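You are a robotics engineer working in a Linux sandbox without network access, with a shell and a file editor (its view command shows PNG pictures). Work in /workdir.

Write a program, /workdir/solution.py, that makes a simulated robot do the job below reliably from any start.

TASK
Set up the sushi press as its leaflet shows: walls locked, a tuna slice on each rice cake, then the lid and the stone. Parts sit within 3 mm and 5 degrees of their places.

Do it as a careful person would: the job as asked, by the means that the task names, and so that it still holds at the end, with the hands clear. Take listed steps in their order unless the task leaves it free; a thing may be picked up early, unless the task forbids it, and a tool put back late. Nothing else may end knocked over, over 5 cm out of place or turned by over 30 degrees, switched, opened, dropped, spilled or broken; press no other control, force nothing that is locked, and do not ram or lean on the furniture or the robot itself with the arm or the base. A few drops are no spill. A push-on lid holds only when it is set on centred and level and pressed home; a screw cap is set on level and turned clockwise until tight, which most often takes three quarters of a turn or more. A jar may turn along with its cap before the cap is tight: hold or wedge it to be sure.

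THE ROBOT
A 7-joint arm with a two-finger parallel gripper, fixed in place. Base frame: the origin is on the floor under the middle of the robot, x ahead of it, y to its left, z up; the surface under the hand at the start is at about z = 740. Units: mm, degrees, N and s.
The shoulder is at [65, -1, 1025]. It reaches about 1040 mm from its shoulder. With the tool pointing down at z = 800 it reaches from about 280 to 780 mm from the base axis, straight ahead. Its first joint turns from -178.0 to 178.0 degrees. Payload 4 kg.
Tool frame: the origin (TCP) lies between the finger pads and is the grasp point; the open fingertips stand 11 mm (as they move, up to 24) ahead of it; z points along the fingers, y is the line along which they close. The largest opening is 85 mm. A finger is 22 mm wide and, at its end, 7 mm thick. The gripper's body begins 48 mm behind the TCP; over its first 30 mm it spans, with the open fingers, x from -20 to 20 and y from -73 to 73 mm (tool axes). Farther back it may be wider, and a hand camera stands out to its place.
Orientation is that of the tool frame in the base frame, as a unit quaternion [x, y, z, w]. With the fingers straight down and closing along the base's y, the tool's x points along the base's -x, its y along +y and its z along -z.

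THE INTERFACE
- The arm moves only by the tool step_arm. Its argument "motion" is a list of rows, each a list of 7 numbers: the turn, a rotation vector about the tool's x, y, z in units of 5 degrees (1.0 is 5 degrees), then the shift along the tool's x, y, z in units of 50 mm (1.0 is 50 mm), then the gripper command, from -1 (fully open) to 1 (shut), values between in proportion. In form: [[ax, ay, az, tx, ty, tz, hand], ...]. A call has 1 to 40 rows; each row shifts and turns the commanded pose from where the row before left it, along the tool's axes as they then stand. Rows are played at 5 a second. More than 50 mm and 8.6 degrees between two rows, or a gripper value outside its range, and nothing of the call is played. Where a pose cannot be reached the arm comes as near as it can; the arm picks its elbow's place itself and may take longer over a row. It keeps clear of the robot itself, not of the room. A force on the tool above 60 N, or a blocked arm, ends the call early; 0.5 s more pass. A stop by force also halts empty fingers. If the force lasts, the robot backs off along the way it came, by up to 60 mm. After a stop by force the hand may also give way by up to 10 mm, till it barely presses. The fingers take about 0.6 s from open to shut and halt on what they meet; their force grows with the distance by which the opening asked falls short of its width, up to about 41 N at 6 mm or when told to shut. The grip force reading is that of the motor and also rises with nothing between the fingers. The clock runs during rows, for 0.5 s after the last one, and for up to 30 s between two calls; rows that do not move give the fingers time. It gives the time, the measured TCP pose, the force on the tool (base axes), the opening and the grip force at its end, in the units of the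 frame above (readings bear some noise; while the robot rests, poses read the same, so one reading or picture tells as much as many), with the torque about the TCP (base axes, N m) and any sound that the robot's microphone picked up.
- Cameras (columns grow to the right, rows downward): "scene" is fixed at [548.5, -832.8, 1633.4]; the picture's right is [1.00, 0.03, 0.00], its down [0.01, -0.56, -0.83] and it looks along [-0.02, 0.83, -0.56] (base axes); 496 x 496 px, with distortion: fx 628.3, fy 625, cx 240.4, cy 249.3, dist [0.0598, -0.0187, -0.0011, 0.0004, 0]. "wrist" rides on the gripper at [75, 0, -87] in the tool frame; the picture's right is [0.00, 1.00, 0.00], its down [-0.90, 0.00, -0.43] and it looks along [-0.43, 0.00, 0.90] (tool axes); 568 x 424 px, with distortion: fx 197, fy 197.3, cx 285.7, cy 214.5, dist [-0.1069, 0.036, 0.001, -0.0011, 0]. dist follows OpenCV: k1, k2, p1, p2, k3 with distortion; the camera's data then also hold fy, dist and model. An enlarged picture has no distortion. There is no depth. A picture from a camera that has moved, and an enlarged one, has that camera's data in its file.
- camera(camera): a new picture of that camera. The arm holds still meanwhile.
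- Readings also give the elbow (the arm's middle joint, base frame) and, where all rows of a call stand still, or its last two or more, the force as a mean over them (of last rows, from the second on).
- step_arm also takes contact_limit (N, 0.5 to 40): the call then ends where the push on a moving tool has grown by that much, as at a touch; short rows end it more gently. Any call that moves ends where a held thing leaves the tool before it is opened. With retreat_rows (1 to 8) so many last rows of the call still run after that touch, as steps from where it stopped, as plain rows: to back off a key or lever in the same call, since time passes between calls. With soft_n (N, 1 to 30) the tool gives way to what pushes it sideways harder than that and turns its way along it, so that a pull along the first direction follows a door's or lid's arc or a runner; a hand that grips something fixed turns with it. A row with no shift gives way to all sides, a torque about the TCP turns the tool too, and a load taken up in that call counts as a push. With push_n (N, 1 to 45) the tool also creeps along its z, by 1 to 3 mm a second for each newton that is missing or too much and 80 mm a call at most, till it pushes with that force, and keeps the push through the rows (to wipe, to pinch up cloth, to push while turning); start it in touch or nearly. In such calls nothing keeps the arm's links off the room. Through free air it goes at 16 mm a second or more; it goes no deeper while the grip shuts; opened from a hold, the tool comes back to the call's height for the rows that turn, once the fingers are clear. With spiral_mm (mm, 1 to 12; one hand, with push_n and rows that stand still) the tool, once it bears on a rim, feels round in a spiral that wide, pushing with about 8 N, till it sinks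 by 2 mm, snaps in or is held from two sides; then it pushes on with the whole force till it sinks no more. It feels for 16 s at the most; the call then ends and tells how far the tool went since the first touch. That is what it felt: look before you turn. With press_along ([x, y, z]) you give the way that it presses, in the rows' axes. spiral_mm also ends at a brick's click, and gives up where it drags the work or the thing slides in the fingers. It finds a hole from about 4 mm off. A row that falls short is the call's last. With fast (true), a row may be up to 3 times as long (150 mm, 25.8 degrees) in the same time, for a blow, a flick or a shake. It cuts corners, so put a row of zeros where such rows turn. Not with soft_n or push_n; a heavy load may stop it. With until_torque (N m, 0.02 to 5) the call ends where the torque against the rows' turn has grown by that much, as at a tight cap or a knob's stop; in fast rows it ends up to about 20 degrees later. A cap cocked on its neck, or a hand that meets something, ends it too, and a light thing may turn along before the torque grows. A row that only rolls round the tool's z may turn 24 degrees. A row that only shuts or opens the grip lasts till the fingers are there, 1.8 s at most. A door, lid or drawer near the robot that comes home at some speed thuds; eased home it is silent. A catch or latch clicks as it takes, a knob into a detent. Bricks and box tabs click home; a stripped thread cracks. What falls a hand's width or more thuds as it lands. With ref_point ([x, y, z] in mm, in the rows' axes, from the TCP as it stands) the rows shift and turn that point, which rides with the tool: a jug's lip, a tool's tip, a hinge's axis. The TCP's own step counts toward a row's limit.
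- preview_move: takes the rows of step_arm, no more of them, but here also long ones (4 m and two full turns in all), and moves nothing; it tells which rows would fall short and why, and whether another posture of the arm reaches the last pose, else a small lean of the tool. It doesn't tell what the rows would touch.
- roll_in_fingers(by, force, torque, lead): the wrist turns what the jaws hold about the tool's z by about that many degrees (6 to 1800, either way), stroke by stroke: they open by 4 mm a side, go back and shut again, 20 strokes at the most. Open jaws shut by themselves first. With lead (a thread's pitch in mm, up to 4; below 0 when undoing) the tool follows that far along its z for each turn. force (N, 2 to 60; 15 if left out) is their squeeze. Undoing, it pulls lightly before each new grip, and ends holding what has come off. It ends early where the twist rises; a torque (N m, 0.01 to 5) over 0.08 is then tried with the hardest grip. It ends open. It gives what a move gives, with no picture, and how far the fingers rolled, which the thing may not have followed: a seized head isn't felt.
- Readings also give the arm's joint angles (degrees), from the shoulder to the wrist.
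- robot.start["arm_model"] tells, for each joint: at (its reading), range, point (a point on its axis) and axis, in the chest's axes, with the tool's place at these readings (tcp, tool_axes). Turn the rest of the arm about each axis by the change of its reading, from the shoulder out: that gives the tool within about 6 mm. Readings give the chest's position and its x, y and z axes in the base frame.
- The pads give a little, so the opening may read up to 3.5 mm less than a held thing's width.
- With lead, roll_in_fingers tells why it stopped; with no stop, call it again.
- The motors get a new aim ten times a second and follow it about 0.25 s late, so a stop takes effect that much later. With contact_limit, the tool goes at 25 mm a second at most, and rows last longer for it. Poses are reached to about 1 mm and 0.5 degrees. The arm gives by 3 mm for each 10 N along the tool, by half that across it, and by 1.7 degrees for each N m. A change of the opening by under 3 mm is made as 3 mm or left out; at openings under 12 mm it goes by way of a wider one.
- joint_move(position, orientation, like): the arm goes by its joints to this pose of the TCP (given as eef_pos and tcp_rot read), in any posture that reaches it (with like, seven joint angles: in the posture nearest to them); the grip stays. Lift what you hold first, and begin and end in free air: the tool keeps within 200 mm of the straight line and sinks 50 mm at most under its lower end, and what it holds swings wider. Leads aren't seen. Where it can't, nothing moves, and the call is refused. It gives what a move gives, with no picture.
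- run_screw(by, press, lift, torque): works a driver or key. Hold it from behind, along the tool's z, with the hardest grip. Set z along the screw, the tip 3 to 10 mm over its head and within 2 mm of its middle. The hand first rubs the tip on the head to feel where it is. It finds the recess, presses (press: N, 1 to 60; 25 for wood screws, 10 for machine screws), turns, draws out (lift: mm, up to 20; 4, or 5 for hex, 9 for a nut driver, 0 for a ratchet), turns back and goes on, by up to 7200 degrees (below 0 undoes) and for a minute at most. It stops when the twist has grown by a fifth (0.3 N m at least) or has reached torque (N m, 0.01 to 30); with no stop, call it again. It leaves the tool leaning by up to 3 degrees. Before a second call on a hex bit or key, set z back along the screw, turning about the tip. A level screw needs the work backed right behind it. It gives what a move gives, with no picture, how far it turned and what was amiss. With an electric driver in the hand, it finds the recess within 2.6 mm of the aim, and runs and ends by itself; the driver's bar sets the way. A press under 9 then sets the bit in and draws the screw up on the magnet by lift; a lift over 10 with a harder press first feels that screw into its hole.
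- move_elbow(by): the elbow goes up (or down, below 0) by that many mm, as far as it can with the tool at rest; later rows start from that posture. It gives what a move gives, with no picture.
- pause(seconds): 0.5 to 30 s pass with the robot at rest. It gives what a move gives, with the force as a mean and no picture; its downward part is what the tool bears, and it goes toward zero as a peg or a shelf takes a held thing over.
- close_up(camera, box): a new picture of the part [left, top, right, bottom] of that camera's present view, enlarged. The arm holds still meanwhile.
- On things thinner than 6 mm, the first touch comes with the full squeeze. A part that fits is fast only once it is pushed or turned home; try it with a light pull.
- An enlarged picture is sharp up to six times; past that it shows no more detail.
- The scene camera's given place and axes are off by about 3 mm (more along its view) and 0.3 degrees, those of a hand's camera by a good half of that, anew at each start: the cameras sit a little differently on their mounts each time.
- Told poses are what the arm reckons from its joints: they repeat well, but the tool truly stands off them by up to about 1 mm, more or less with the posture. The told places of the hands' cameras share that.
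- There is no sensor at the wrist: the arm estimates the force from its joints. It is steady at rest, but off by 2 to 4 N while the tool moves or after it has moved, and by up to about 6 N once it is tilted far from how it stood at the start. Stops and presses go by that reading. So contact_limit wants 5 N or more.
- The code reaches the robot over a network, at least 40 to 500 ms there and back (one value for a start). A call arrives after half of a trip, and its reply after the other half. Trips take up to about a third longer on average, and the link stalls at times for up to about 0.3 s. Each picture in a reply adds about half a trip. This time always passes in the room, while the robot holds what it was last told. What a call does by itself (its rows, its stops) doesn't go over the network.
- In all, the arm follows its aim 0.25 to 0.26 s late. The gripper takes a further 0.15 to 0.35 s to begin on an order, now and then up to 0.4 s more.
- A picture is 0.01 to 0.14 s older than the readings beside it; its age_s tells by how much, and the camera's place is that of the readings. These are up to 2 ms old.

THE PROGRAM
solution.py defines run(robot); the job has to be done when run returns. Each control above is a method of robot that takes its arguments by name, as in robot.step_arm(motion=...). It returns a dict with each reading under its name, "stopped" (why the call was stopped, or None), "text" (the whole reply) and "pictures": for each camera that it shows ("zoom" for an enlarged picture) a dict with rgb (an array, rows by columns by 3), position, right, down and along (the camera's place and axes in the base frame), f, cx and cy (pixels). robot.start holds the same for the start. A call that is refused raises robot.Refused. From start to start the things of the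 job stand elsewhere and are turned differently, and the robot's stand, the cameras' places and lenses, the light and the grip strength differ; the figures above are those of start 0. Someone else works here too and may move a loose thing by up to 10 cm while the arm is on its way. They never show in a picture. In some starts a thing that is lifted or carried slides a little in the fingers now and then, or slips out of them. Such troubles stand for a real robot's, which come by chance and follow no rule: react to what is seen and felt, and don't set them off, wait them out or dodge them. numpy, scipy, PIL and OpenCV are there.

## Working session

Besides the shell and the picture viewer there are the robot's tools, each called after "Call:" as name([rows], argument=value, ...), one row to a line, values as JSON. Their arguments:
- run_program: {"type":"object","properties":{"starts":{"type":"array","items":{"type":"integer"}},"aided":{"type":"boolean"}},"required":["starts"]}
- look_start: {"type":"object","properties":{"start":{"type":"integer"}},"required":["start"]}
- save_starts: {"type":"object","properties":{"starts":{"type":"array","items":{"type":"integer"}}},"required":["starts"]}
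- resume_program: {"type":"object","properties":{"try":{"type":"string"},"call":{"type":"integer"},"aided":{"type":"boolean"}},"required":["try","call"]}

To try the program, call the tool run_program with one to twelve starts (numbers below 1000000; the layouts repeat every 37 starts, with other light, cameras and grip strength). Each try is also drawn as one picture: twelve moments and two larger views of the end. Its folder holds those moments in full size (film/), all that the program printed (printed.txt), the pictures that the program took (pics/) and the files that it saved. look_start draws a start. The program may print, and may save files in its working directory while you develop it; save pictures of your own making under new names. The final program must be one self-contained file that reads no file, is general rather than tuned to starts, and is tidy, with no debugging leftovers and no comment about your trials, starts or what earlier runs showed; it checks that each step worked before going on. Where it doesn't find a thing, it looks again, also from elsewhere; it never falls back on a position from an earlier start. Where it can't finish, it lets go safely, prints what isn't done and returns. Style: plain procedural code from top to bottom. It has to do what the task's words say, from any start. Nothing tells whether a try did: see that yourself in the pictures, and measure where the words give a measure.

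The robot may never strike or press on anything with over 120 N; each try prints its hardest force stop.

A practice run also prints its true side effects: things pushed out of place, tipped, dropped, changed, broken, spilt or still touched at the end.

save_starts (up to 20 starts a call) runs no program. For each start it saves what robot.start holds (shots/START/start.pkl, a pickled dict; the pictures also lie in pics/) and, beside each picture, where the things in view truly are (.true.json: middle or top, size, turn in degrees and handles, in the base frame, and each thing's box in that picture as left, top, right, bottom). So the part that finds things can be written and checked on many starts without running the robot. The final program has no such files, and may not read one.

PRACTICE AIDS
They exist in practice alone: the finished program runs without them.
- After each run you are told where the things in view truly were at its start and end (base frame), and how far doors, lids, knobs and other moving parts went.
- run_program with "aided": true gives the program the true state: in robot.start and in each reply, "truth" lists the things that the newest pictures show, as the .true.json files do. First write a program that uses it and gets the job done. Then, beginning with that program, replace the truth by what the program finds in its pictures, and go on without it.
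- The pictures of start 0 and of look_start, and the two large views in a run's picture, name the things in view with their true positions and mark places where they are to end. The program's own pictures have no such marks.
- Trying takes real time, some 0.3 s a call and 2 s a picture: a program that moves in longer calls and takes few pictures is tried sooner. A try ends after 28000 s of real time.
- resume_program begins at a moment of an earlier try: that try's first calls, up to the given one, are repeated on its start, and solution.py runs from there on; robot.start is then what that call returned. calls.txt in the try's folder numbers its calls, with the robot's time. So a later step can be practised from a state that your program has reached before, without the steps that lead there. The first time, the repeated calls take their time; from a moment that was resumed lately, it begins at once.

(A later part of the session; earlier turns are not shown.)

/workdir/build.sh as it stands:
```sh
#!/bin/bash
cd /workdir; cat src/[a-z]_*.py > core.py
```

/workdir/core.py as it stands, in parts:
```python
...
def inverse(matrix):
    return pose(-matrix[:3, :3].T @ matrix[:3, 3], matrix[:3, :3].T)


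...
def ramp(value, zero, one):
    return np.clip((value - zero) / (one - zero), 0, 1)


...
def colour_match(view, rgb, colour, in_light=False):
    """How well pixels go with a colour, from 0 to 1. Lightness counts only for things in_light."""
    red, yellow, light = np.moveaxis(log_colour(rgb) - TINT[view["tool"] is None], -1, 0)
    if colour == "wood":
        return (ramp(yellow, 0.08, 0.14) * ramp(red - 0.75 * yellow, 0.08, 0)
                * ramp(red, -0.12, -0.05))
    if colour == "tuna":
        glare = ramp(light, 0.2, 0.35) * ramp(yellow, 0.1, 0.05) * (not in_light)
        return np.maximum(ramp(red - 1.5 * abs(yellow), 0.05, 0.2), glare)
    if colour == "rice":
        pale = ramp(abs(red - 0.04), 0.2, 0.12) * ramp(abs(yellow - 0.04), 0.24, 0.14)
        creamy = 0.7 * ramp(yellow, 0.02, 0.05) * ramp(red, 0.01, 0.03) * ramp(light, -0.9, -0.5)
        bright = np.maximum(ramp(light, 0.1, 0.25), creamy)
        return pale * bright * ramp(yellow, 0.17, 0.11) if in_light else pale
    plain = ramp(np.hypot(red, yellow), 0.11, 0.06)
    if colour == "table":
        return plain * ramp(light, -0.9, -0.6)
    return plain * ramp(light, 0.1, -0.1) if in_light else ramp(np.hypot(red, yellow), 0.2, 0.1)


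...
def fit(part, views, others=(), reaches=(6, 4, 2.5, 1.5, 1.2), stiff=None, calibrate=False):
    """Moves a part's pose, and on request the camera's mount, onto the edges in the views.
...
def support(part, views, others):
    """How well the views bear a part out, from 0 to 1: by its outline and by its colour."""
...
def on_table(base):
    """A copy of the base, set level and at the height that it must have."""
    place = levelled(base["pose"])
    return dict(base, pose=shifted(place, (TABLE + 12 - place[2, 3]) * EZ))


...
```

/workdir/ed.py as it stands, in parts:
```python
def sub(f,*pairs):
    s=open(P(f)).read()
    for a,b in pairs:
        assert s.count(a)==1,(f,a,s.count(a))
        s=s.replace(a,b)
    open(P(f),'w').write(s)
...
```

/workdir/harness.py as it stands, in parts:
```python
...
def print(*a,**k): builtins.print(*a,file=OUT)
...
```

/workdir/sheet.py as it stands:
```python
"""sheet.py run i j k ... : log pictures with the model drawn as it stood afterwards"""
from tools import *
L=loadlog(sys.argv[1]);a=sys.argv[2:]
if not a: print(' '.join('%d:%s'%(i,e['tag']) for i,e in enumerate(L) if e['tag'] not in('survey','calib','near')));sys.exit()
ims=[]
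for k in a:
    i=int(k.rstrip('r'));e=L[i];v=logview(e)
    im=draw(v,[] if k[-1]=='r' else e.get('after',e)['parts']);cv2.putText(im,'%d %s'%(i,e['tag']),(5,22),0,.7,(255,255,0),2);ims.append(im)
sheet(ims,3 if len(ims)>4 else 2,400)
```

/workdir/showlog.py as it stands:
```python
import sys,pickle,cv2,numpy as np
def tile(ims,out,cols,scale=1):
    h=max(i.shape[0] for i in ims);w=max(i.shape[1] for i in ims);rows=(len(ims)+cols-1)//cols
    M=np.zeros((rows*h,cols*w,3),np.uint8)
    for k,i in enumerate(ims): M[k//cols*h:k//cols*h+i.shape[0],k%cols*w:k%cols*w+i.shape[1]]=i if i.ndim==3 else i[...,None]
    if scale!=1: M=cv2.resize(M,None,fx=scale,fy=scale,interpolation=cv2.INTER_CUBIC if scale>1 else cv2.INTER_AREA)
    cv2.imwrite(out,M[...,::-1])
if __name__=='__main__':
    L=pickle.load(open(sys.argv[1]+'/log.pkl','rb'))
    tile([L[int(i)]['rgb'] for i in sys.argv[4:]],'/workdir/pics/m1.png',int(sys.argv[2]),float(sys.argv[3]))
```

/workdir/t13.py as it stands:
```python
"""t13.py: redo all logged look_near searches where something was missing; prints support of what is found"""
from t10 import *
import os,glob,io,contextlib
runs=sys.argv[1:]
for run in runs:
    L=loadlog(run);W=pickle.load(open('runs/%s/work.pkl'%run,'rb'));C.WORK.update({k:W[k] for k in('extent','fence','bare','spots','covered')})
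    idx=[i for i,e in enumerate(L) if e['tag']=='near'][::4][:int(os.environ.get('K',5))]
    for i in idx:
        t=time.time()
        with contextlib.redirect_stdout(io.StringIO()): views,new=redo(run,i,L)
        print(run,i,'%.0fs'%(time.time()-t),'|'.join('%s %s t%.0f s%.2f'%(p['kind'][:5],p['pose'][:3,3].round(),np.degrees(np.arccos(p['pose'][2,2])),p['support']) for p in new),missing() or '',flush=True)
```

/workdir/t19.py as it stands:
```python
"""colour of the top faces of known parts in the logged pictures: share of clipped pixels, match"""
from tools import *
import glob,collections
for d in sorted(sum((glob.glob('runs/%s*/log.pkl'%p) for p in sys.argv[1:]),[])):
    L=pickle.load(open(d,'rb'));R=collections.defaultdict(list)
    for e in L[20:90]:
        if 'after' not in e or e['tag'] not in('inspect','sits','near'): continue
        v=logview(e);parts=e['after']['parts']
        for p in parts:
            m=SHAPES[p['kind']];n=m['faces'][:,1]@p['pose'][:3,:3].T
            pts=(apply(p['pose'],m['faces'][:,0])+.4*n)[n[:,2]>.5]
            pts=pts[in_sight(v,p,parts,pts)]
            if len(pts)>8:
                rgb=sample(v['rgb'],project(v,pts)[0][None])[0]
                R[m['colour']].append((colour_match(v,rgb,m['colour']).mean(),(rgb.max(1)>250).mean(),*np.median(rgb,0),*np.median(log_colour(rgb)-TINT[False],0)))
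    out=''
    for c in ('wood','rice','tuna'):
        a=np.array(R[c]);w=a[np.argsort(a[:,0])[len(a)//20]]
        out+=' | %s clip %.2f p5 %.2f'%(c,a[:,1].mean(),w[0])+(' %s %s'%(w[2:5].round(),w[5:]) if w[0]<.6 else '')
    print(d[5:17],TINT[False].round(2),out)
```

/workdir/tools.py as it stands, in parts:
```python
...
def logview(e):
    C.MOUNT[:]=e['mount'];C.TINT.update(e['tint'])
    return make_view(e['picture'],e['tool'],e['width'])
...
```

View /tmp/a.png

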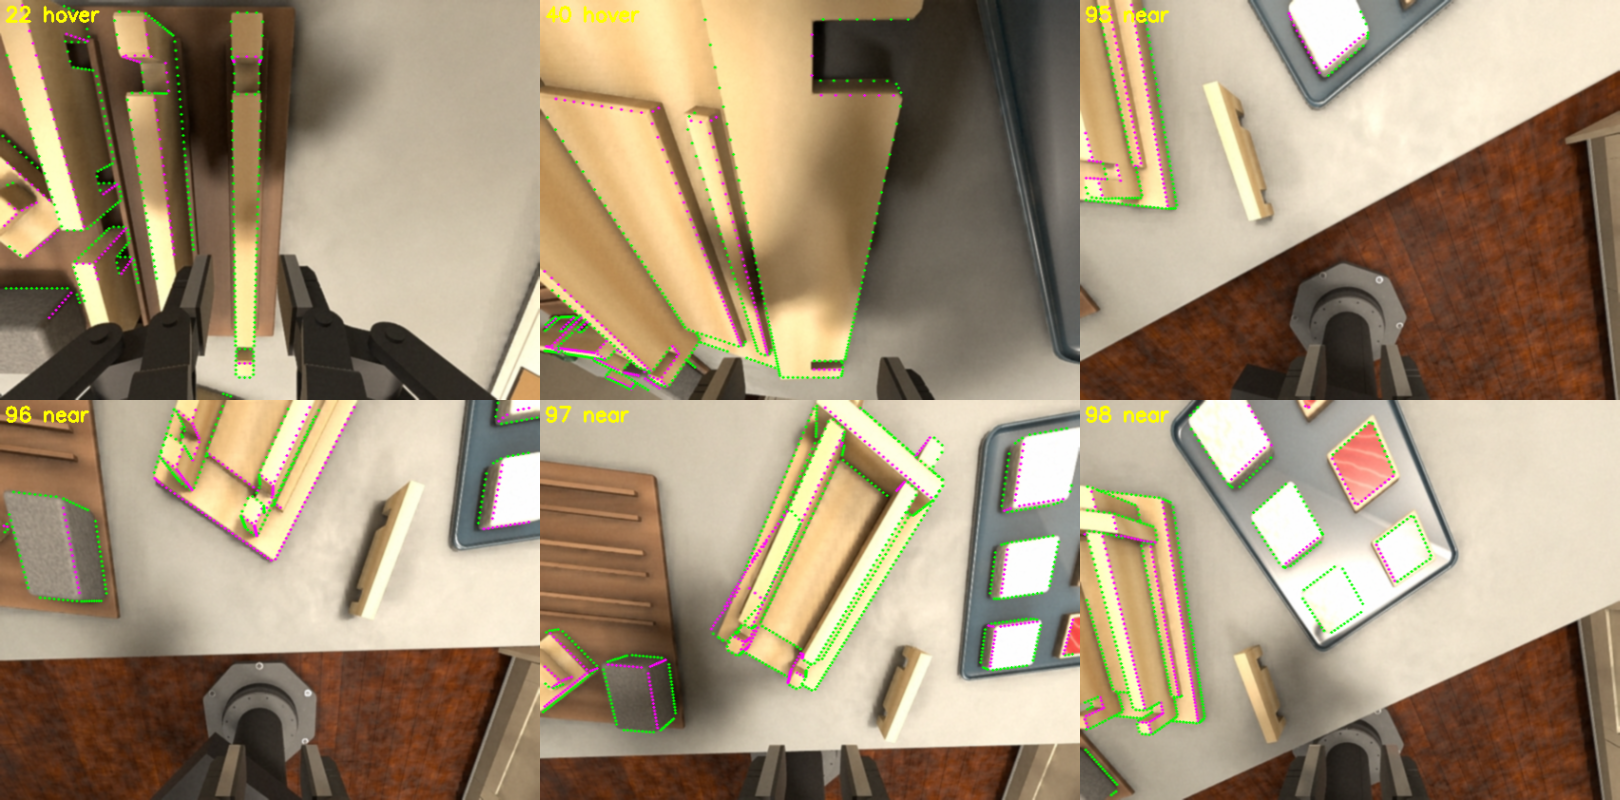

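```bash
cd /workdir && export OMP_NUM_THREADS=1 OPENBLAS_NUM_THREADS=1 && cp core.py backup_v6.py && cat ed.py && python3 - <<'EOF'
from ed import *
sub('c_fit.py',('''        return (ramp(yellow, 0.08, 0.14) * ramp(red - 0.75 * yellow, 0.08, 0)
                * ramp(red, -0.12, -0.05))
''','''        bleached = 0.06 * ramp(rgb[..., 1], 240, 252)  # overexposed wood loses colour
        return (ramp(yellow + bleached, 0.08, 0.14) * ramp(red - 0.75 * yellow, 0.08, 0)
                * ramp(red + bleached, -0.12, -0.05))
'''))
EOF
./build.sh; python3 t19.py 035_start110 037_start120 038_start126 038_start128; K=12 python3 t13.py 038_start128 038_start126
```

```text
def sub(f,*pairs):
    s=open(P(f)).read()
    for a,b in pairs:
        assert s.count(a)==1,(f,a,s.count(a))
        s=s.replace(a,b)
    open(P(f),'w').write(s)
def cut(f,a,b,new=''):
    s=open(P(f)).read();i=s.index(a);j=s.index(b,i) if b else len(s)
    open(P(f),'w').write(s[:i]+new+s[j:]);return s[i:j]
import os
def P(f): return '/workdir/src/'+f if os.path.exists('/workdir/src/'+f) else '/workdir/'+f
035_start110 [-0.04 -0.01  5.29]  | wood clip 0.43 p5 0.95 | rice clip 0.45 p5 1.00 | tuna clip 0.03 p5 0.99
037_start120 [0.06 0.1  5.21]  | wood clip 0.29 p5 0.88 | rice clip 0.66 p5 1.00 | tuna clip 0.12 p5 0.66
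038_start126 [0.07 0.14 5.27]  | wood clip 0.50 p5 0.99 | rice clip 0.89 p5 0.74 | tuna clip 0.05 p5 0.22 [155. 144. 133.] [-0.03 -0.04 -0.27]
038_start128 [0.05 0.1  5.35]  | wood clip 0.48 p5 0.90 | rice clip 0.98 p5 0.97 | tuna clip 0.07 p5 0.91
038_start128 30 64s long  [505. 314. 754.] t109 s0.77 
038_start128 34 18s long  [505. 314. 755.] t112 s0.93 
038_start128 59 26s short [562. 406. 801.] t34 s0.94 
038_start128 72 3s short [559. 406. 781.] t0 s0.94 
038_start128 81 3s short [234. 581. 767.] t75 s0.95 
038_start128 95 27s short [436. 404. 863.] t90 s0.78 
038_start128 101 2s short [453. 235. 765.] t0 s0.96 
038_start128 107 2s short [453. 235. 765.] t0 s0.90 
038_start128 113 24s  ['short wall']
038_start128 117 5s short [453. 235. 765.] t0 s0.94|long  [487. 357. 781.] t0 s0.87|short [560. 405. 781.] t0 s0.85 
038_start128 149 29s short [448. 245. 764.] t2 s0.60 
038_start128 155 30s short [471. 430. 794.] t0 s0.80 
038_start126 23 5s long  [422. 462. 771.] t81 s0.93 
038_start126 45 4s long  [507. 365. 780.] t0 s0.94 
038_start126 61 3s short [349. 403. 756.] t68 s0.96 
038_start126 67 3s short [332. 325. 747.] t90 s0.90 
038_start126 75 6s tuna  [633.  90. 750.] t1 s0.97|rice  [577. 147. 754.] t1 s0.91|long  [428. 191. 747.] t90 s0.86 
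038_start126 79 54s rice  [628. 198. 755.] t1 s0.92 ['short wall']
038_start126 114 3s rice  [572. 175. 757.] t6 s0.96 
038_start126 127 175s short [314. 324. 748.] t90 s0.88|long  [410. 201. 752.] t106 s0.78 
038_start126 133 6s long  [409. 200. 747.] t90 s0.94 
Still running in the background as job /tmp/bash_jobs.1000/ac9643871d05 (pid 4230).
```

```bash
cd /workdir && grep -E "Trying|CHAOS|SITS|left|Stopped|DRAG|NUDGE|missing|plan" runs/038_start128/log.txt | cut -c1-170 | head -90
```

```text
[  38.7] missing []
[  96.5] plan True cpu 0.6 cost 2.5 lack 0.7 width 12 open 30 release 24 lift 0.0 grip [-0.   0.  26.5] from [ 65. 677. 800.   0.   0.  63.] to [ 45. 588. 806.  -0.   0. 
[ 129.7] SITS 0 long wall True rel [ 0.31 32.07 28.48] rot [ 0.53  0.3  -0.  ] s0.94 
[ 135.9] plan True cpu 0.0 cost 2.5 lack 0.7 width 12 open 30 release 24 lift 0.0 grip [-0.   0.  26.5] from [ 67. 637. 800.   0.   0.  61.] to [ 40. 556. 807.   0.   0. 
[ 155.5] CHAOS drop long wall [-10.6   10.44  95.18]
Trying again: the held thing left the tool
[ 171.6] missing ['long wall']
[ 212.3] missing []
[ 237.8] plan False cpu 4.4 cost 44.7 lack 1.0 width 48 open 60 release 60 lift 0.0 grip [-28.94  22.63   0.  ] from [ 36. 515. 776.  28.  21. -18.] to [ 28. 468. 813.  5
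[ 283.5] plan False cpu 0.3 cost 14.8 lack 0.7 width 12 open 30 release 24 lift 0.0 grip [-34.9   0.   27.1] from [ 33. 480. 808. -23.  38.  31.] to [ 31. 523. 791.  -1. 
[ 321.3] plan True cpu 0.0 cost 2.4 lack 0.7 width 12 open 30 release 24 lift 0.0 grip [-0.   0.  26.5] from [ 31. 489. 791.   0.   0.  -1.] to [ 40. 556. 806.   0.   0. 
[ 349.1] SITS 1 long wall True rel [  0.19 -31.54  28.69] rot [ -0.47  -0.07 179.8 ] s0.77 
[ 356.1] plan True cpu 0.4 cost 2.5 lack 0.7 width 12 open 30 release 24 lift 0.0 grip [-0.   0.  26.5] from [ 64. 569. 800.   0.   0.  64.] to [ 39. 643. 807.   0.   0. 
[ 371.8] CHAOS drop short wall [64.72 17.33 94.22]
Trying again: stopped in row 4: the held thing left the tool; the commanded pose is now the measured one
[ 401.3] missing []
[ 436.4] plan True cpu 0.0 cost 4.9 lack 0.7 width 12 open 30 release 24 lift 0.0 grip [-0.   0.  26.5] from [ 40. 632. 823. -15. -30.  63.] to [ 39. 643. 807.   0.  -0. 
[ 486.2] SITS 2 short wall False rel [81.42 -0.42 29.12] rot [ -0.12   0.02 -90.28] s0.52 
Trying again: the short wall doesn't sit right
[ 497.4] missing []
[ 514.8] plan True cpu 0.0 cost 2.5 lack 0.7 width 12 open 30 release 24 lift 0.0 grip [-0.   0.  26.5] from [ 74. 631. 800.   0.   0.  54.] to [ 47. 503. 807.   0.  -0. 
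[ 529.6] CHAOS drop short wall [-178.25  249.97   95.31]
Trying again: the held thing left the tool
[ 548.2] missing []
[ 557.1] plan False cpu 3.0 cost 33.4 lack 0.7 width 48 open 66 release 60 lift 0.0 grip [ 1.99 15.99  0.  ] from [  73.  609.  783.   42.  -14. -130.] to [ 29. 449. 792.
[ 606.2] plan False cpu 0.5 cost 13.4 lack 0.7 width 12 open 30 release 24 lift 0.0 grip [-0.9  0.  27.1] from [ 29. 479. 790.  24.  38. -32.] to [ 31. 457. 791. -23. -39
Trying again: the short wall doesn't show in the fingers
[ 651.4] missing []
Trying again: the short wall isn't where it was
[ 698.6] missing []
Trying again: the short wall isn't where it was
[ 744.9] missing []
Trying again: the short wall isn't where it was
The long wall has left its place
The short wall has left its place
[ 791.7] missing ['long wall', 'short wall', 'short wall']
[ 834.1] missing ['short wall']
[ 899.5] missing ['short wall']
[ 943.6] missing ['short wall']
[ 979.3] missing []
Trying again: the short wall isn't where it was
[1026.7] missing []
Trying again: the short wall isn't where it was
[1075.0] missing ['short wall']
[1115.6] missing ['short wall']
[1182.1] missing []
Trying again: the short wall isn't where it was
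[1208.6] missing []
Trying again: the short wall isn't where it was
[1258.4] missing []
Trying again: the short wall isn't where it was
[1306.2] missing []
[1315.5] plan True cpu 0.0 cost 2.4 lack 0.7 width 12 open 30 release 24 lift 0.0 grip [-0.   0.  26.5] from [ 31. 458. 791.   0.   0.  -1.] to [ 47. 504. 807.  -0.   0. 
[1348.3] SITS 3 short wall True rel [-81.24   0.39  29.05] rot [  0.04   0.05 -89.61] s0.96 
[1356.9] plan True cpu 0.1 cost 2.8 lack 0.7 width 47 open 65 release 59 lift 0.0 grip [ 0.    0.   18.68] from [ 27. 670. 774.   0.  -0.  24.] to [ 43. 572. 793.   0.   
[1398.7] SITS 4 rice cake True rel [-0.08 -0.44 22.55] rot [  -0.28    0.15 -179.63] s0.88 
[1404.2] plan True cpu 1.8 cost 4.5 lack 0.7 width 47 open 65 release 59 lift 35.2 grip [-0.    0.   18.68] from [ 24. 605. 774.  -0.  -0.  27.] to [ 40. 616. 828.   0.  
[1446.6] SITS 5 rice cake True rel [49.69 -0.14 22.71] rot [ 0.1  -0.12 -0.16] s0.95 
[1452.2] plan True cpu 1.8 cost 4.5 lack 0.7 width 47 open 65 release 59 lift 35.2 grip [-0.    0.   18.68] from [ 20. 543. 773.  -0.  -0.  31.] to [ 45. 530. 828.  -0.  
[1476.0] CHAOS drop rice cake [-37.73 -18.09  80.9 ]
Trying again: the held thing left the tool
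[1494.1] missing []
[1507.2] plan None cpu 2.0 None
[1507.2] NUDGE rel [-47.48  -1.97  48.93] rot [  49.57   24.51 -168.33] 
Trying again: the rice cake had to be pushed along
The short wall has left its place
[1543.1] missing ['short wall']
[1583.5] missing []
[1618.6] plan None cpu 1.9 None
[1618.6] NUDGE rel [-56.59  -1.39  43.38] rot [  45.98   26.68 -166.26] 
Trying again: the rice cake had to be pushed along
[1660.8] missing []
Trying again: the rice cake isn't where it was
The long wall has left its place
[1708.1] missing ['long wall']
[1749.1] missing ['long wall']
[1814.4] missing ['short wall']
[1862.2] missing []
[1877.3] plan None cpu 2.6 None
[1885.7] NUDGE rel [-55.65  -5.07  35.16] rot [ 49.08  -1.29 -91.26] 
Trying again: the rice cake had to be pushed along
[1921.9] missing ['long wall']
[1963.2] missing ['long wall']
[2030.3] missing []
Trying again: the long wall isn't where it was
[2057.0] missing ['long wall', 'short wall']
Stopped: harness limit
```

```bash
cd /workdir; cat /tmp/bash_jobs.1000/ac9643871d05/stdout | tail -8; cat /tmp/bash_jobs.1000/ac9643871d05/rc 2>/dev/null; grep -n "bleached" core.py; grep -E "Trying|CHAOS|SITS|left|Stopped|DRAG|NUDGE|missing|plan" runs/038_start126/log.txt | cut -c1-150 | head -70
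```

```text
038_start126 75 6s tuna  [633.  90. 750.] t1 s0.97|rice  [577. 147. 754.] t1 s0.91|long  [428. 191. 747.] t90 s0.86 
038_start126 79 54s rice  [628. 198. 755.] t1 s0.92 ['short wall']
038_start126 114 3s rice  [572. 175. 757.] t6 s0.96 
038_start126 127 175s short [314. 324. 748.] t90 s0.88|long  [410. 201. 752.] t106 s0.78 
038_start126 133 6s long  [409. 200. 747.] t90 s0.94 
038_start126 154 120s rice  [622. 205. 754.] t2 s0.92|long  [456. 382. 754.] t90 s0.81 
038_start126 160 111s long  [506. 455. 754.] t90 s0.83 
038_start126 167 116s long  [511. 455. 754.] t90 s0.82 
0
229:        bleached = 0.06 * ramp(rgb[..., 1], 240, 252)  # overexposed wood loses colour
230:        return (ramp(yellow + bleached, 0.08, 0.14) * ramp(red - 0.75 * yellow, 0.08, 0)
231:                * ramp(red + bleached, -0.12, -0.05))
[  40.3] missing []
[  97.5] plan True cpu 0.6 cost 2.7 lack 0.7 width 12 open 30 release 24 lift 0.0 grip [-0.   0.  26.5] from [ 67. 626. 800.   0.   0.  63.] to [ 40. 
[ 112.0] CHAOS drop long wall [100.55   2.55  89.26]
Trying again: the held thing left the tool
[ 131.7] missing []
[ 142.7] plan False cpu 5.2 cost 29.9 lack 0.7 width 48 open 66 release 60 lift 0.0 grip [-6.99  6.99  0.  ] from [ 51. 584. 778.  39. -14. -97.] to [
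[ 187.2] plan False cpu 0.1 cost 13.8 lack 0.7 width 12 open 30 release 24 lift 0.0 grip [-7.1  0.  27.1] from [ 49. 424. 851.  -9.  44.  12.] to [ 49
[ 225.7] plan True cpu 0.0 cost 2.7 lack 0.7 width 12 open 30 release 24 lift 0.0 grip [-0.   0.  26.5] from [ 48. 398. 793.   0.  -0. -78.] to [ 40. 
[ 263.1] SITS 0 long wall True rel [-0.26 31.94 29.24] rot [-0.12 -0.06  0.08] s0.97 
[ 269.8] plan True cpu 0.0 cost 2.7 lack 0.7 width 12 open 30 release 24 lift 0.0 grip [-0.   0.  26.5] from [ 66. 667. 800.   0.   0.  65.] to [ 39. 
[ 287.6] CHAOS drop long wall [ -0.13 -31.92  95.52]
Trying again: the held thing left the tool
[ 305.5] missing []
[ 321.1] plan True cpu 0.4 cost 2.5 lack 0.7 width 12 open 30 release 24 lift 0.0 grip [-0.   0.  26.5] from [ 64. 560. 800.   0.   0.  66.] to [ 48. 
[ 356.7] SITS 2 short wall True rel [81.4  -0.22 29.06] rot [  0.14   0.09 -90.08] s0.95 
[ 361.9] plan True cpu 0.0 cost 2.4 lack 0.7 width 12 open 30 release 24 lift 0.0 grip [-0.   0.  26.5] from [ 71. 508. 800.   0.  -0. -39.] to [ 31. 
[ 379.5] CHAOS drop short wall [141.41  47.93  96.15]
Trying again: the held thing left the tool
[ 396.9] missing []
[ 405.4] plan None cpu 3.0 None
[ 424.1] DRAG
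Trying again: the short wall had to be drawn clear
The long wall has left its place
[ 435.7] missing []
[ 447.8] plan True cpu 0.0 cost 2.9 lack 0.7 width 12 open 30 release 24 lift 0.0 grip [-0.   0.  26.5] from [ 39. 512. 808.   0.  -0. -90.] to [ 39. 
Trying again: the arm doesn't get to its pose
[ 479.6] CHAOS drop long wall [ -0.42  35.65 148.89]
Trying again: the held thing left the tool
The short wall has left its place
The long wall has left its place
[ 506.9] missing ['short wall']
[ 547.7] missing ['short wall']
[ 609.5] missing ['short wall']
[ 658.3] missing []
[ 675.2] plan None cpu 4.4 None
[ 688.5] plan False cpu 0.6 cost 13.5 lack 0.7 width 47 open 65 release 59 lift 0.0 grip [ 0.    0.   18.68] from [ 16. 537. 774.  -0.  -0.  29.] to [
[ 710.7] CHAOS drop rice cake [-117.39   83.    122.23]
Trying again: the held thing left the tool
[ 728.8] missing []
[ 738.7] plan None cpu 4.6 None
[ 749.2] plan False cpu 0.9 cost 13.5 lack 0.7 width 47 open 65 release 59 lift 0.0 grip [-0.    0.   18.68] from [ 19. 541. 776.   0.   0.  30.] to [
Trying again: the long wall isn't where it was
[ 803.2] missing []
[ 816.7] plan False cpu 4.6 cost 36.8 lack 7.6 width 48 open 53 release 60 lift 0.0 grip [-67.93  22.12   0.  ] from [ 35. 344. 769.  -8. -13. -30.] t
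[ 832.3] DRAG
Trying again: the long wall had to be drawn clear
[ 844.9] missing []
[ 855.0] plan False cpu 2.1 cost 47.0 lack 9.8 width 48 open 53 release 60 lift 0.0 grip [-47.22  19.26   0.  ] from [ 33. 360. 766.  18.  33. -28.] t
[ 896.4] plan False cpu 1.1 cost 15.3 lack 0.7 width 12 open 30 release 24 lift 0.0 grip [27.1  0.  27.1] from [   0.  487.  871.   23.  -39. -150.] t
[ 956.4] plan True cpu 0.0 cost 2.4 lack 0.7 width 12 open 30 release 24 lift 0.0 grip [-0.   0.  26.5] from [  2. 511. 792.   0.   0. -32.] to [ 33. 
[ 991.0] SITS 0 long wall True rel [-0.49 31.46 29.  ] rot [-0.25 -0.16  0.09] s0.95 
Trying again: the long wall isn't where it was
[1007.6] missing []
[1043.3] plan False cpu 4.8 cost 44.7 lack 10.7 width 48 open 53 release 60 lift 0.0 grip [ 12.2  -21.13   0.  ] from [ 43. 557. 776.  19.  18. -46.] 
[1062.5] DRAG
Trying again: the long wall had to be drawn clear
[1073.8] missing []
[1109.9] plan False cpu 1.5 cost 30.7 lack 0.7 width 48 open 66 release 60 lift 0.0 grip [-12.99  12.99   0.  ] from [ 44. 640. 768.  40.  10. -76.] t
Trying again: the long wall isn't where it was
[1133.1] missing []
[1168.5] plan False cpu 1.6 cost 31.9 lack 0.7 width 48 open 66 release 60 lift 0.0 grip [31.44 13.76  0.  ] from [ 48. 634. 766.  33.   6. -81.] to [
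Trying again: the long wall isn't where it was
[1188.6] missing []
[1224.1] plan False cpu 2.0 cost 32.6 lack 0.7 width 48 open 66 release 60 lift 0.0 grip [10.56 13.76  0.  ] from [ 46. 638. 767. -40.  -8. 101.] to [
Trying again: the long wall isn't where it was
[1282.5] missing ['long wall']
[1323.9] missing ['long wall']
[1386.1] missing ['long wall']
[1434.0] missing ['long wall']
[1456.3] missing ['long wall']
```

```bash
cd /workdir && export OMP_NUM_THREADS=1 OPENBLAS_NUM_THREADS=1 && awk '/DRAG/{c++} c==1' runs/038_start126/log.txt | head -40 | cut -c1-200; python3 sheet.py 038_start126 67 68 69 70 71 72
```

```text
[ 424.1] DRAG
Trying again: the short wall had to be drawn clear
[ 435.7]   press True [482.2  343.52 751.8 ] yaw 128.84 tilt 0.01 s0.78
The long wall has left its place
[ 435.7] look_near [328.65 304.88 756.08] cpu 7
       tuna slice [627.93 112.79 749.91] yaw 138.87 tilt 0.87 s0.99
       tuna slice [675.41 166.99 750.05] yaw 48.78 tilt 0.37 s0.95
       rice cake [662.71 274.01 755.21] yaw 48.83 tilt 0.74 s0.93
       rice cake [567.69 165.45 754.99] yaw 49.05 tilt 1.44 s0.93
       lid [129.31 588.42 766.89] yaw 93.45 tilt 5.48 s0.93
       tuna slice [722.9  221.17 750.31] yaw 48.69 tilt 0.16 s0.92
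       rice cake [615.23 219.71 755.01] yaw 138.53 tilt 1.50 s0.90
       base [482.2  343.52 751.8 ] yaw 128.84 tilt 0.01 s0.89
       stone [287.53 420.71 771.86] yaw 173.12 tilt 0.94 s0.87
       short wall [332.   324.88 746.78] yaw 77.82 tilt 90.17 s0.90
       long wall [460.77 319.87 780.01] yaw 128.54 tilt 0.38 s0.93
[ 435.7] missing []
[ 447.8] inspect long wall True [460.47 319.53 781.16] yaw 128.62 tilt 0.00 s0.94
[ 447.8] plan True cpu 0.0 cost 2.9 lack 0.7 width 12 open 30 release 24 lift 0.0 grip [-0.   0.  26.5] from [ 39. 512. 808.   0.  -0. -90.] to [ 39. 512. 806.  -0.  -0.  90.]
[ 459.1]   feel short 0.59 side [ 0.69 -0.16 -0.59] F [0.2, 1.0, 0.2] 
[ 459.1]   hover [460.69 319.03 781.11] yaw 128.53 tilt 0.01 s0.94  joints [ 48.  43.  15.  92. -14.  48. -78.]
[ 460.6]   opening 0 -> 12.2 41.7
Trying again: the arm doesn't get to its pose
[ 475.4]   in hand True s0.91  slid(tool) [-0.07 -0.01  0.03] [ 0.01  0.28 -0.15] w 12.2 f 41.8 joints [  77.   87.  110.   92.  -86.  109. -175.]
[ 475.4] STILL True
[ 475.4]   falls short [ 27. 408. 816.   0.   0. -69.]
[ 479.6] CHAOS drop long wall [ -0.42  35.65 148.89]
[ 481.2]   opening 20.2 -> 20.8 0.1
[ 482.7]   opening 0.0 -> 0.0 34.0
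Trying again: the held thing left the tool
[ 482.7] STILL False
[ 484.3]   opening 14.0 -> 14.1 0.1
[ 486.3]   falls short [ 28. 399. 975.   0.  -0.   0.]
[ 487.8]   from [  74.   77.  117.   84.  -78.  118. -176.]
[ 497.6] BYJOINTS [  28.  430. 1119.    0.   -0.    0.] [28. 16.  0. 74. -0. 90.  0.] None
[ 506.9]   press False [482.2  343.52 751.8 ] yaw 128.84 tilt 0.01 s0.21
The short wall has left its place
The long wall has left its place
[ 506.9] look_near [454.56 320.91 900.38] cpu 97
       tuna slice [675.41 166.99 750.05] yaw 48.78 tilt 0.37 s0.95
```

View /tmp/a.png

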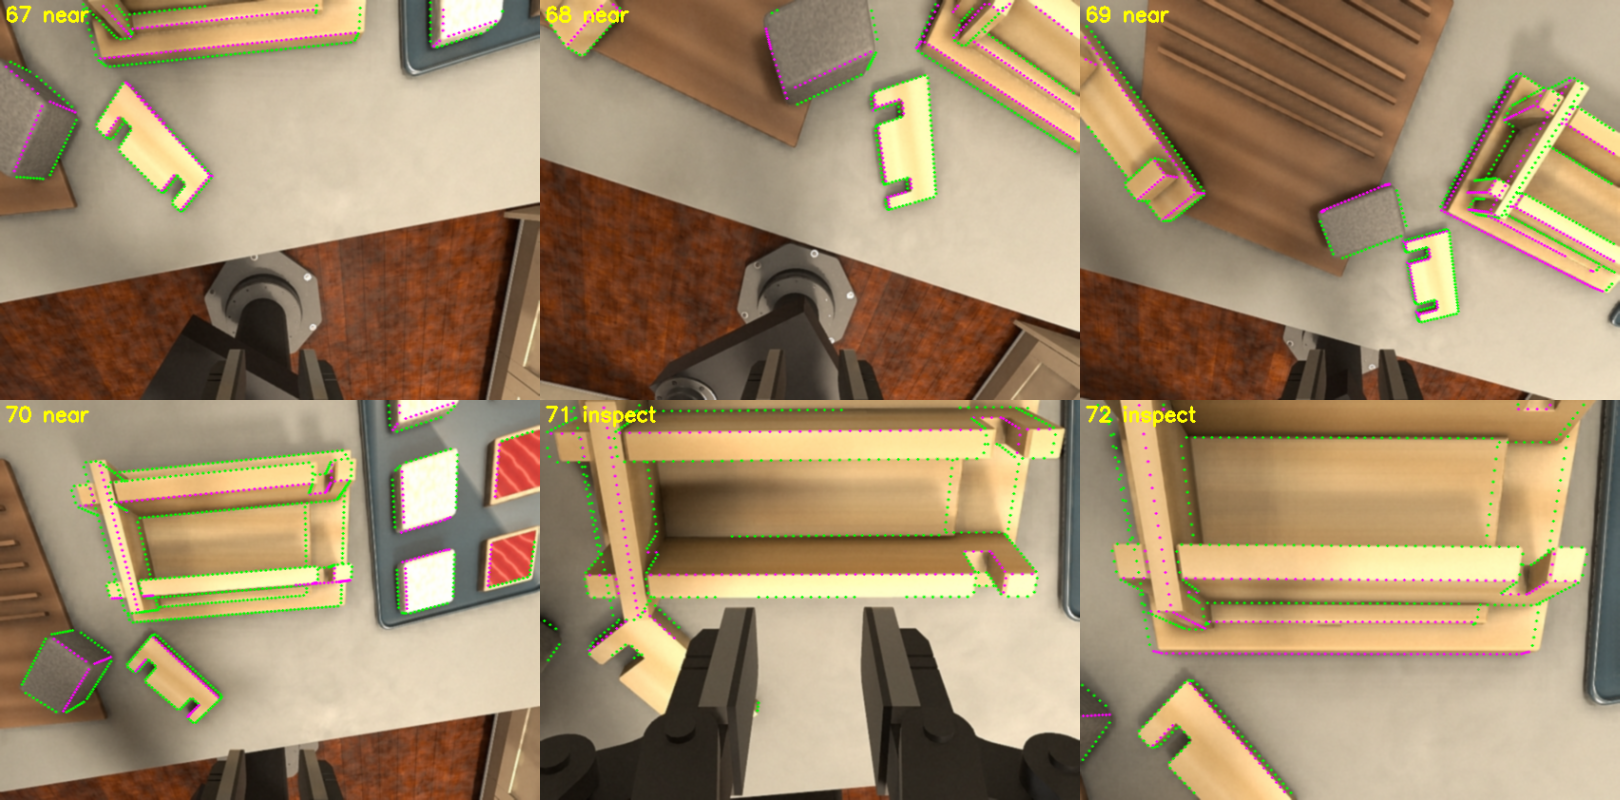

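```bash
cd /workdir && export OMP_NUM_THREADS=1 OPENBLAS_NUM_THREADS=1 && grep -n "press True\|press False" runs/038_start126/log.txt | head -22 | cut -c1-120; cat > t21.py <<'EOF'
"""measure_press on logged look_near views: wide against narrow fit"""
from tools import *
import glob
for d in sorted(sum((glob.glob('runs/%s*/log.pkl'%p) for p in sys.argv[1:]),[])):
    L=pickle.load(open(d,'rb'))
    idx=[i for i,e in enumerate(L) if e['tag']=='near'][::4][:int(os.environ.get('K',6))]
    for i in idx:
        views=[logview(e) for e in L[i:i+4]];parts=L[i+3]['parts']
        b=[p for p in parts if p['kind']=='base'][0];others=[p for p in parts if p is not b]
        out=''
        for reaches in ((5,3,1.5,1,.8),(1.5,1,.8)):
            t=on_table(b);fit(t,views,others,reaches,[0.1, 0.1, 3, 5, 5, 0.5])
            out+='  %s s%.2f'%((inverse(b['pose'])@t['pose'])[:3,3].round(1),support(t,views,others))
        print(d[5:17],i,out)
EOF
python3 t21.py 038 037 034
```

```text
28:[ 131.7]   press True [480.18 345.59 752.03] yaw 126.94 tilt 0.00 s0.81
66:[ 244.8]   press True [479.92 345.23 752.07] yaw 126.85 tilt 0.01 s0.96
69:[ 263.1]   press True [480.41 345.82 752.  ] yaw 126.84 tilt 0.01 s0.96
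83:[ 305.5]   press True [480.48 346.13 751.96] yaw 126.87 tilt 0.00 s0.91
105:[ 339.7]   press True [480.88 345.89 752.2 ] yaw 126.76 tilt 0.01 s0.92
108:[ 356.7]   press True [480.79 345.73 751.94] yaw 126.83 tilt 0.01 s0.93
122:[ 396.9]   press True [480.58 346.19 751.8 ] yaw 126.86 tilt 0.01 s0.93
141:[ 435.7]   press True [482.2  343.52 751.8 ] yaw 128.84 tilt 0.01 s0.78
174:[ 506.9]   press False [482.2  343.52 751.8 ] yaw 128.84 tilt 0.01 s0.21
191:[ 547.7]   press True [473.72 279.4  752.22] yaw 176.76 tilt 0.02 s0.92
252:[ 728.8]   press True [473.34 279.79 752.39] yaw 176.85 tilt 0.02 s0.95
284:[ 803.2]   press False [473.34 279.79 752.39] yaw 176.85 tilt 0.02 s0.28
306:[ 844.9]   press True [458.27 294.5  752.09] yaw 179.23 tilt 0.02 s0.97
347:[ 975.9]   press True [458.86 294.11 752.04] yaw 179.09 tilt 0.00 s0.94
350:[ 991.0]   press True [458.51 294.42 752.25] yaw 179.04 tilt 0.01 s0.97
354:[1007.6]   press True [458.35 294.38 752.01] yaw 179.10 tilt 0.01 s0.92
375:[1073.8]   press True [458.47 294.4  752.14] yaw 179.17 tilt 0.01 s0.94
393:[1133.1]   press True [458.36 294.22 752.13] yaw 179.15 tilt 0.01 s0.89
411:[1188.6]   press True [458.35 294.31 752.14] yaw 179.18 tilt 0.01 s0.91
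438:[1282.5]   press True [458.42 294.31 751.96] yaw 179.16 tilt 0.00 s0.87
452:[1323.9]   press True [458.35 294.48 752.13] yaw 179.15 tilt 0.01 s0.91
490:[1456.3]   press True [458.35 294.53 752.04] yaw 179.12 tilt 0.01 s0.91
034_start1/l 53   [-0.  -0.1  0.1] s0.97  [-0.  -0.1  0.1] s0.97
034_start1/l 69   [ 0.3 -0.2 -0.1] s0.92  [ 0.3 -0.2 -0.1] s0.92
034_start1/l 75   [-0.1  0.1 -0.1] s0.95  [-0.1  0.1 -0.1] s0.96
034_start1/l 81   [ 0.1 -0.1  0.1] s0.95  [ 0.1 -0.1  0.1] s0.95
034_start1/l 99   [ 0.6 -0.2  0.2] s0.97  [ 0.6 -0.2  0.2] s0.97
034_start1/l 115   [ 0.6 -0.  -0. ] s0.94  [ 0.6 -0.  -0. ] s0.94
034_start36/ 55   [ 0.2  0.1 -0.1] s0.88  [ 0.2  0.1 -0.1] s0.88
034_start36/ 65   [0.1 1.1 0. ] s0.90  [ 0.1 -0.  -0. ] s0.95
034_start36/ 76   [-0.1 -0.7 -0.1] s0.90  [-0.   0.  -0.1] s0.88
034_start36/ 93   [ 0.3 -0.1  0. ] s0.89  [ 0.4 -0.1  0. ] s0.88
034_start36/ 99   [ 0.1  0.3 -0.1] s0.91  [ 0.   0.3 -0.1] s0.91
034_start36/ 115   [-0.   0.7 -0.1] s0.98  [-0.   0.7 -0.1] s0.99
034_start5/l 59   [-0.2  0.4 -0.2] s0.97  [-0.2  0.4 -0.2] s0.97
034_start5/l 75   [-0.4 -0.1 -0.3] s0.91  [-0.4 -0.1 -0.3] s0.91
034_start5/l 81   [ 0.3 -0.   0.1] s0.91  [ 0.3 -0.   0.1] s0.90
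034_start5/l 92   [-0.2  0.2 -0. ] s0.91  [-0.2  0.2 -0. ] s0.91
034_start5/l 108   [-0.3  0.2  0. ] s0.89  [-0.3  0.2  0. ] s0.89
034_start5/l 114   [-0.1 -0.2 -0. ] s0.91  [-0.1 -0.2 -0. ] s0.91
034_start8/l 54   [0.2 0.1 0.1] s0.92  [0.2 0.1 0.1] s0.92
034_start8/l 71   [ 0.6 -0.3  0.2] s0.95  [ 0.7 -0.3  0.2] s0.94
034_start8/l 77   [-0.2  0.  -0.1] s0.91  [-0.2  0.  -0.1] s0.92
034_start8/l 90   [-0.2 -0.   0.2] s0.90  [-0.2 -0.   0.1] s0.90
034_start8/l 96   [-0.2  0.1 -0.1] s0.91  [-0.1  0.1 -0.1] s0.90
034_start8/l 102   [ 0.3 -0.1  0. ] s0.90  [ 0.2 -0.1  0. ] s0.90
037_start118 37   [-0.   0.1 -0.1] s0.81  [-0.   0.1 -0. ] s0.81
037_start118 51   [-0.  -1.4  0. ] s0.85  [ 0.1 -0.6  0. ] s0.88
037_start120 49   [ 0.5  0.1 -0.2] s0.97  [ 0.5  0.1 -0.2] s0.98
037_start121 83   [ 1.1 -1.6 -0.1] s0.90  [ 1.  -0.6 -0. ] s0.80
037_start121 104   [-1.1  0.4  0. ] s0.82  [-1.1  0.4  0. ] s0.84
037_start122 80   [ 1.5 -0.4  0. ] s0.92  [ 1.2 -0.4 -0.1] s0.91
038_start125 23   [ 0.2 -0.   0.1] s0.90  [ 0.2 -0.   0.1] s0.90
038_start125 45   [0.5 0.1 0.4] s0.88  [0.5 0.1 0.4] s0.88
038_start125 59   [0.  0.3 0.1] s0.95  [0.  0.3 0.1] s0.95
038_start125 72   [ 0.3 -0.4 -0.1] s0.94  [ 0.3 -0.4 -0.1] s0.94
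038_start125 78   [ 0.3 -0.2 -0. ] s0.93  [ 0.3 -0.2 -0. ] s0.93
038_start125 84   [ 0.4 -0.6 -0. ] s0.83  [ 0.4 -0.6 -0. ] s0.83
038_start126 23   [-0.1 -0.3  0. ] s0.81  [-0.1 -0.3  0. ] s0.81
038_start126 45   [ 0.2 -0.2 -0. ] s0.91  [ 0.2 -0.2 -0. ] s0.91
038_start126 61   [ 0.5 -0.1 -0.1] s0.93  [ 0.5 -0.1 -0.1] s0.93
038_start126 67   [-3.1  0.3 -0. ] s0.75  [ 0.1 -0.   0.2] s0.52
038_start126 75   [0.1 0.7 0.2] s0.22  [ 0.2 -0.1  0.2] s0.21
038_start126 79   [0.1 0.  0.2] s0.92  [0.1 0.  0.2] s0.91
038_start127 39   [ 0.2 -0.4 -0.2] s0.96  [ 0.2 -0.4 -0.2] s0.96
038_start127 53   [ 0.3 -0.1 -0.2] s0.93  [ 0.3 -0.1 -0.2] s0.93
038_start127 98   [ 0.3 -0.4  0. ] s0.88  [ 0.3 -0.4  0. ] s0.87
038_start127 133   [ 0.2 -0.4  0.1] s0.97  [ 0.2 -0.4  0.1] s0.97
038_start128 30   [-0.2 -0.1 -0.1] s0.82  [-0.2 -0.1 -0.1] s0.82
038_start128 34   [ 0.2  0.2 -0.1] s0.81  [ 0.2  0.2 -0.1] s0.81
038_start128 59   [-0.2  0.5 -0.1] s0.94  [-0.2  0.3 -0.1] s0.92
038_start128 72   [-0.3  0.1 -0. ] s0.96  [-0.3  0.1 -0. ] s0.96
038_start128 81   [ 0.5 -0.2 -0.1] s0.93  [ 0.5 -0.2 -0.1] s0.93
038_start128 95   [ 0.5  0.3 -0.2] s0.96  [ 0.5  0.3 -0.2] s0.96
038_start129 23   [-0.2  0.  -0.2] s0.84  [-0.2  0.  -0.2] s0.84
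038_start129 53   [-0.1 -0.2 -0. ] s0.90  [-0.1 -0.2 -0.1] s0.90
038_start129 69   [ 0.3 -0.5  0.1] s0.92  [ 0.3 -0.4  0.1] s0.93
038_start129 99   [ 0.4 -0.2  0.2] s0.92  [ 0.4 -0.2  0.2] s0.91
038_start129 124   [ 0.6 -0.3 -0.1] s0.93  [ 0.6 -0.3 -0.1] s0.93
038_start129 148   [-0.1 -0.8  0.2] s0.95  [-0.1 -0.4  0.1] s0.95
```

```bash
cd /workdir && export OMP_NUM_THREADS=1 OPENBLAS_NUM_THREADS=1 && cat > t22.py <<'EOF'
"""measure_press on logged views (near, put, sits): first fit weak -> what do wider fits give"""
from tools import *
import glob,itertools
n=0
for d in sorted(sum((glob.glob('runs/%s*/log.pkl'%p) for p in sys.argv[1:]),[])):
    L=pickle.load(open(d,'rb'));groups=[]
    for tag,k in (('near',4),('sits',3),('put',1)):
        idx=[i for i,e in enumerate(L) if e['tag']==tag][::k][:12]
        groups+=[(tag,i,k) for i in idx]
    for tag,i,k in groups:
        views=[logview(e) for e in L[i:i+k]];parts=L[i+k-1].get('after',L[i+k-1])['parts'] if tag=='put' else L[i+k-1]['parts']
        b0=[p for p in parts if p['kind']=='base'][0];others=[p for p in parts if p is not b0]
        b=[p for p in L[i+k-1]['parts'] if p['kind']=='base'][0]
        out='';S=[]
        for reaches in ((5,3,1.5,1,.8),(12,9,7,5,3,1.5,1,.8)):
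            t=on_table(b);fit(t,views,others,reaches,[0.1, 0.1, 3, 5, 5, 0.5]);S.append(support(t,views,others))
            out+='  %s s%.2f'%((inverse(b['pose'])@t['pose'])[:3,3].round(1),S[-1])
            if S[0]>.85: break
        n+=1
        if len(S)>1 and S[1]>max(S[0]+.01,.5): print(d[5:17],tag,i,out)
print(n)
EOF
time python3 t22.py 038 037 036 034
```

```text
034_start1/l put 37   [ 0. -0.  0.] s0.84  [0.  1.9 0. ] s0.89
036_start115 put 94   [ 0.1 -0.6  0.2] s0.77  [0.1 1.1 0.2] s0.90
037_start122 put 66   [-0.3 -0.7 -0. ] s0.83  [-0.3  0.4 -0. ] s0.87
037_start122 put 94   [-0.5 -0.8  0.1] s0.84  [-0.5  0.4  0.1] s0.94
037_start124 put 80   [0.2 1.1 0. ] s0.74  [ 0.2 -1.2  0.1] s0.82
038_start126 near 67   [-3.1  0.3 -0. ] s0.75  [-7.6  0.2  0. ] s0.93
038_start126 near 127   [-0.  -0.7 -0.3] s0.34  [15.3 -0.1 -0.3] s0.60
038_start128 put 88   [ 1.   0.2 -0.1] s0.83  [ 1.2 -0.7 -0.1] s0.89
597
real	0m46.459s
user	0m45.200s
sys	0m0.834s
```

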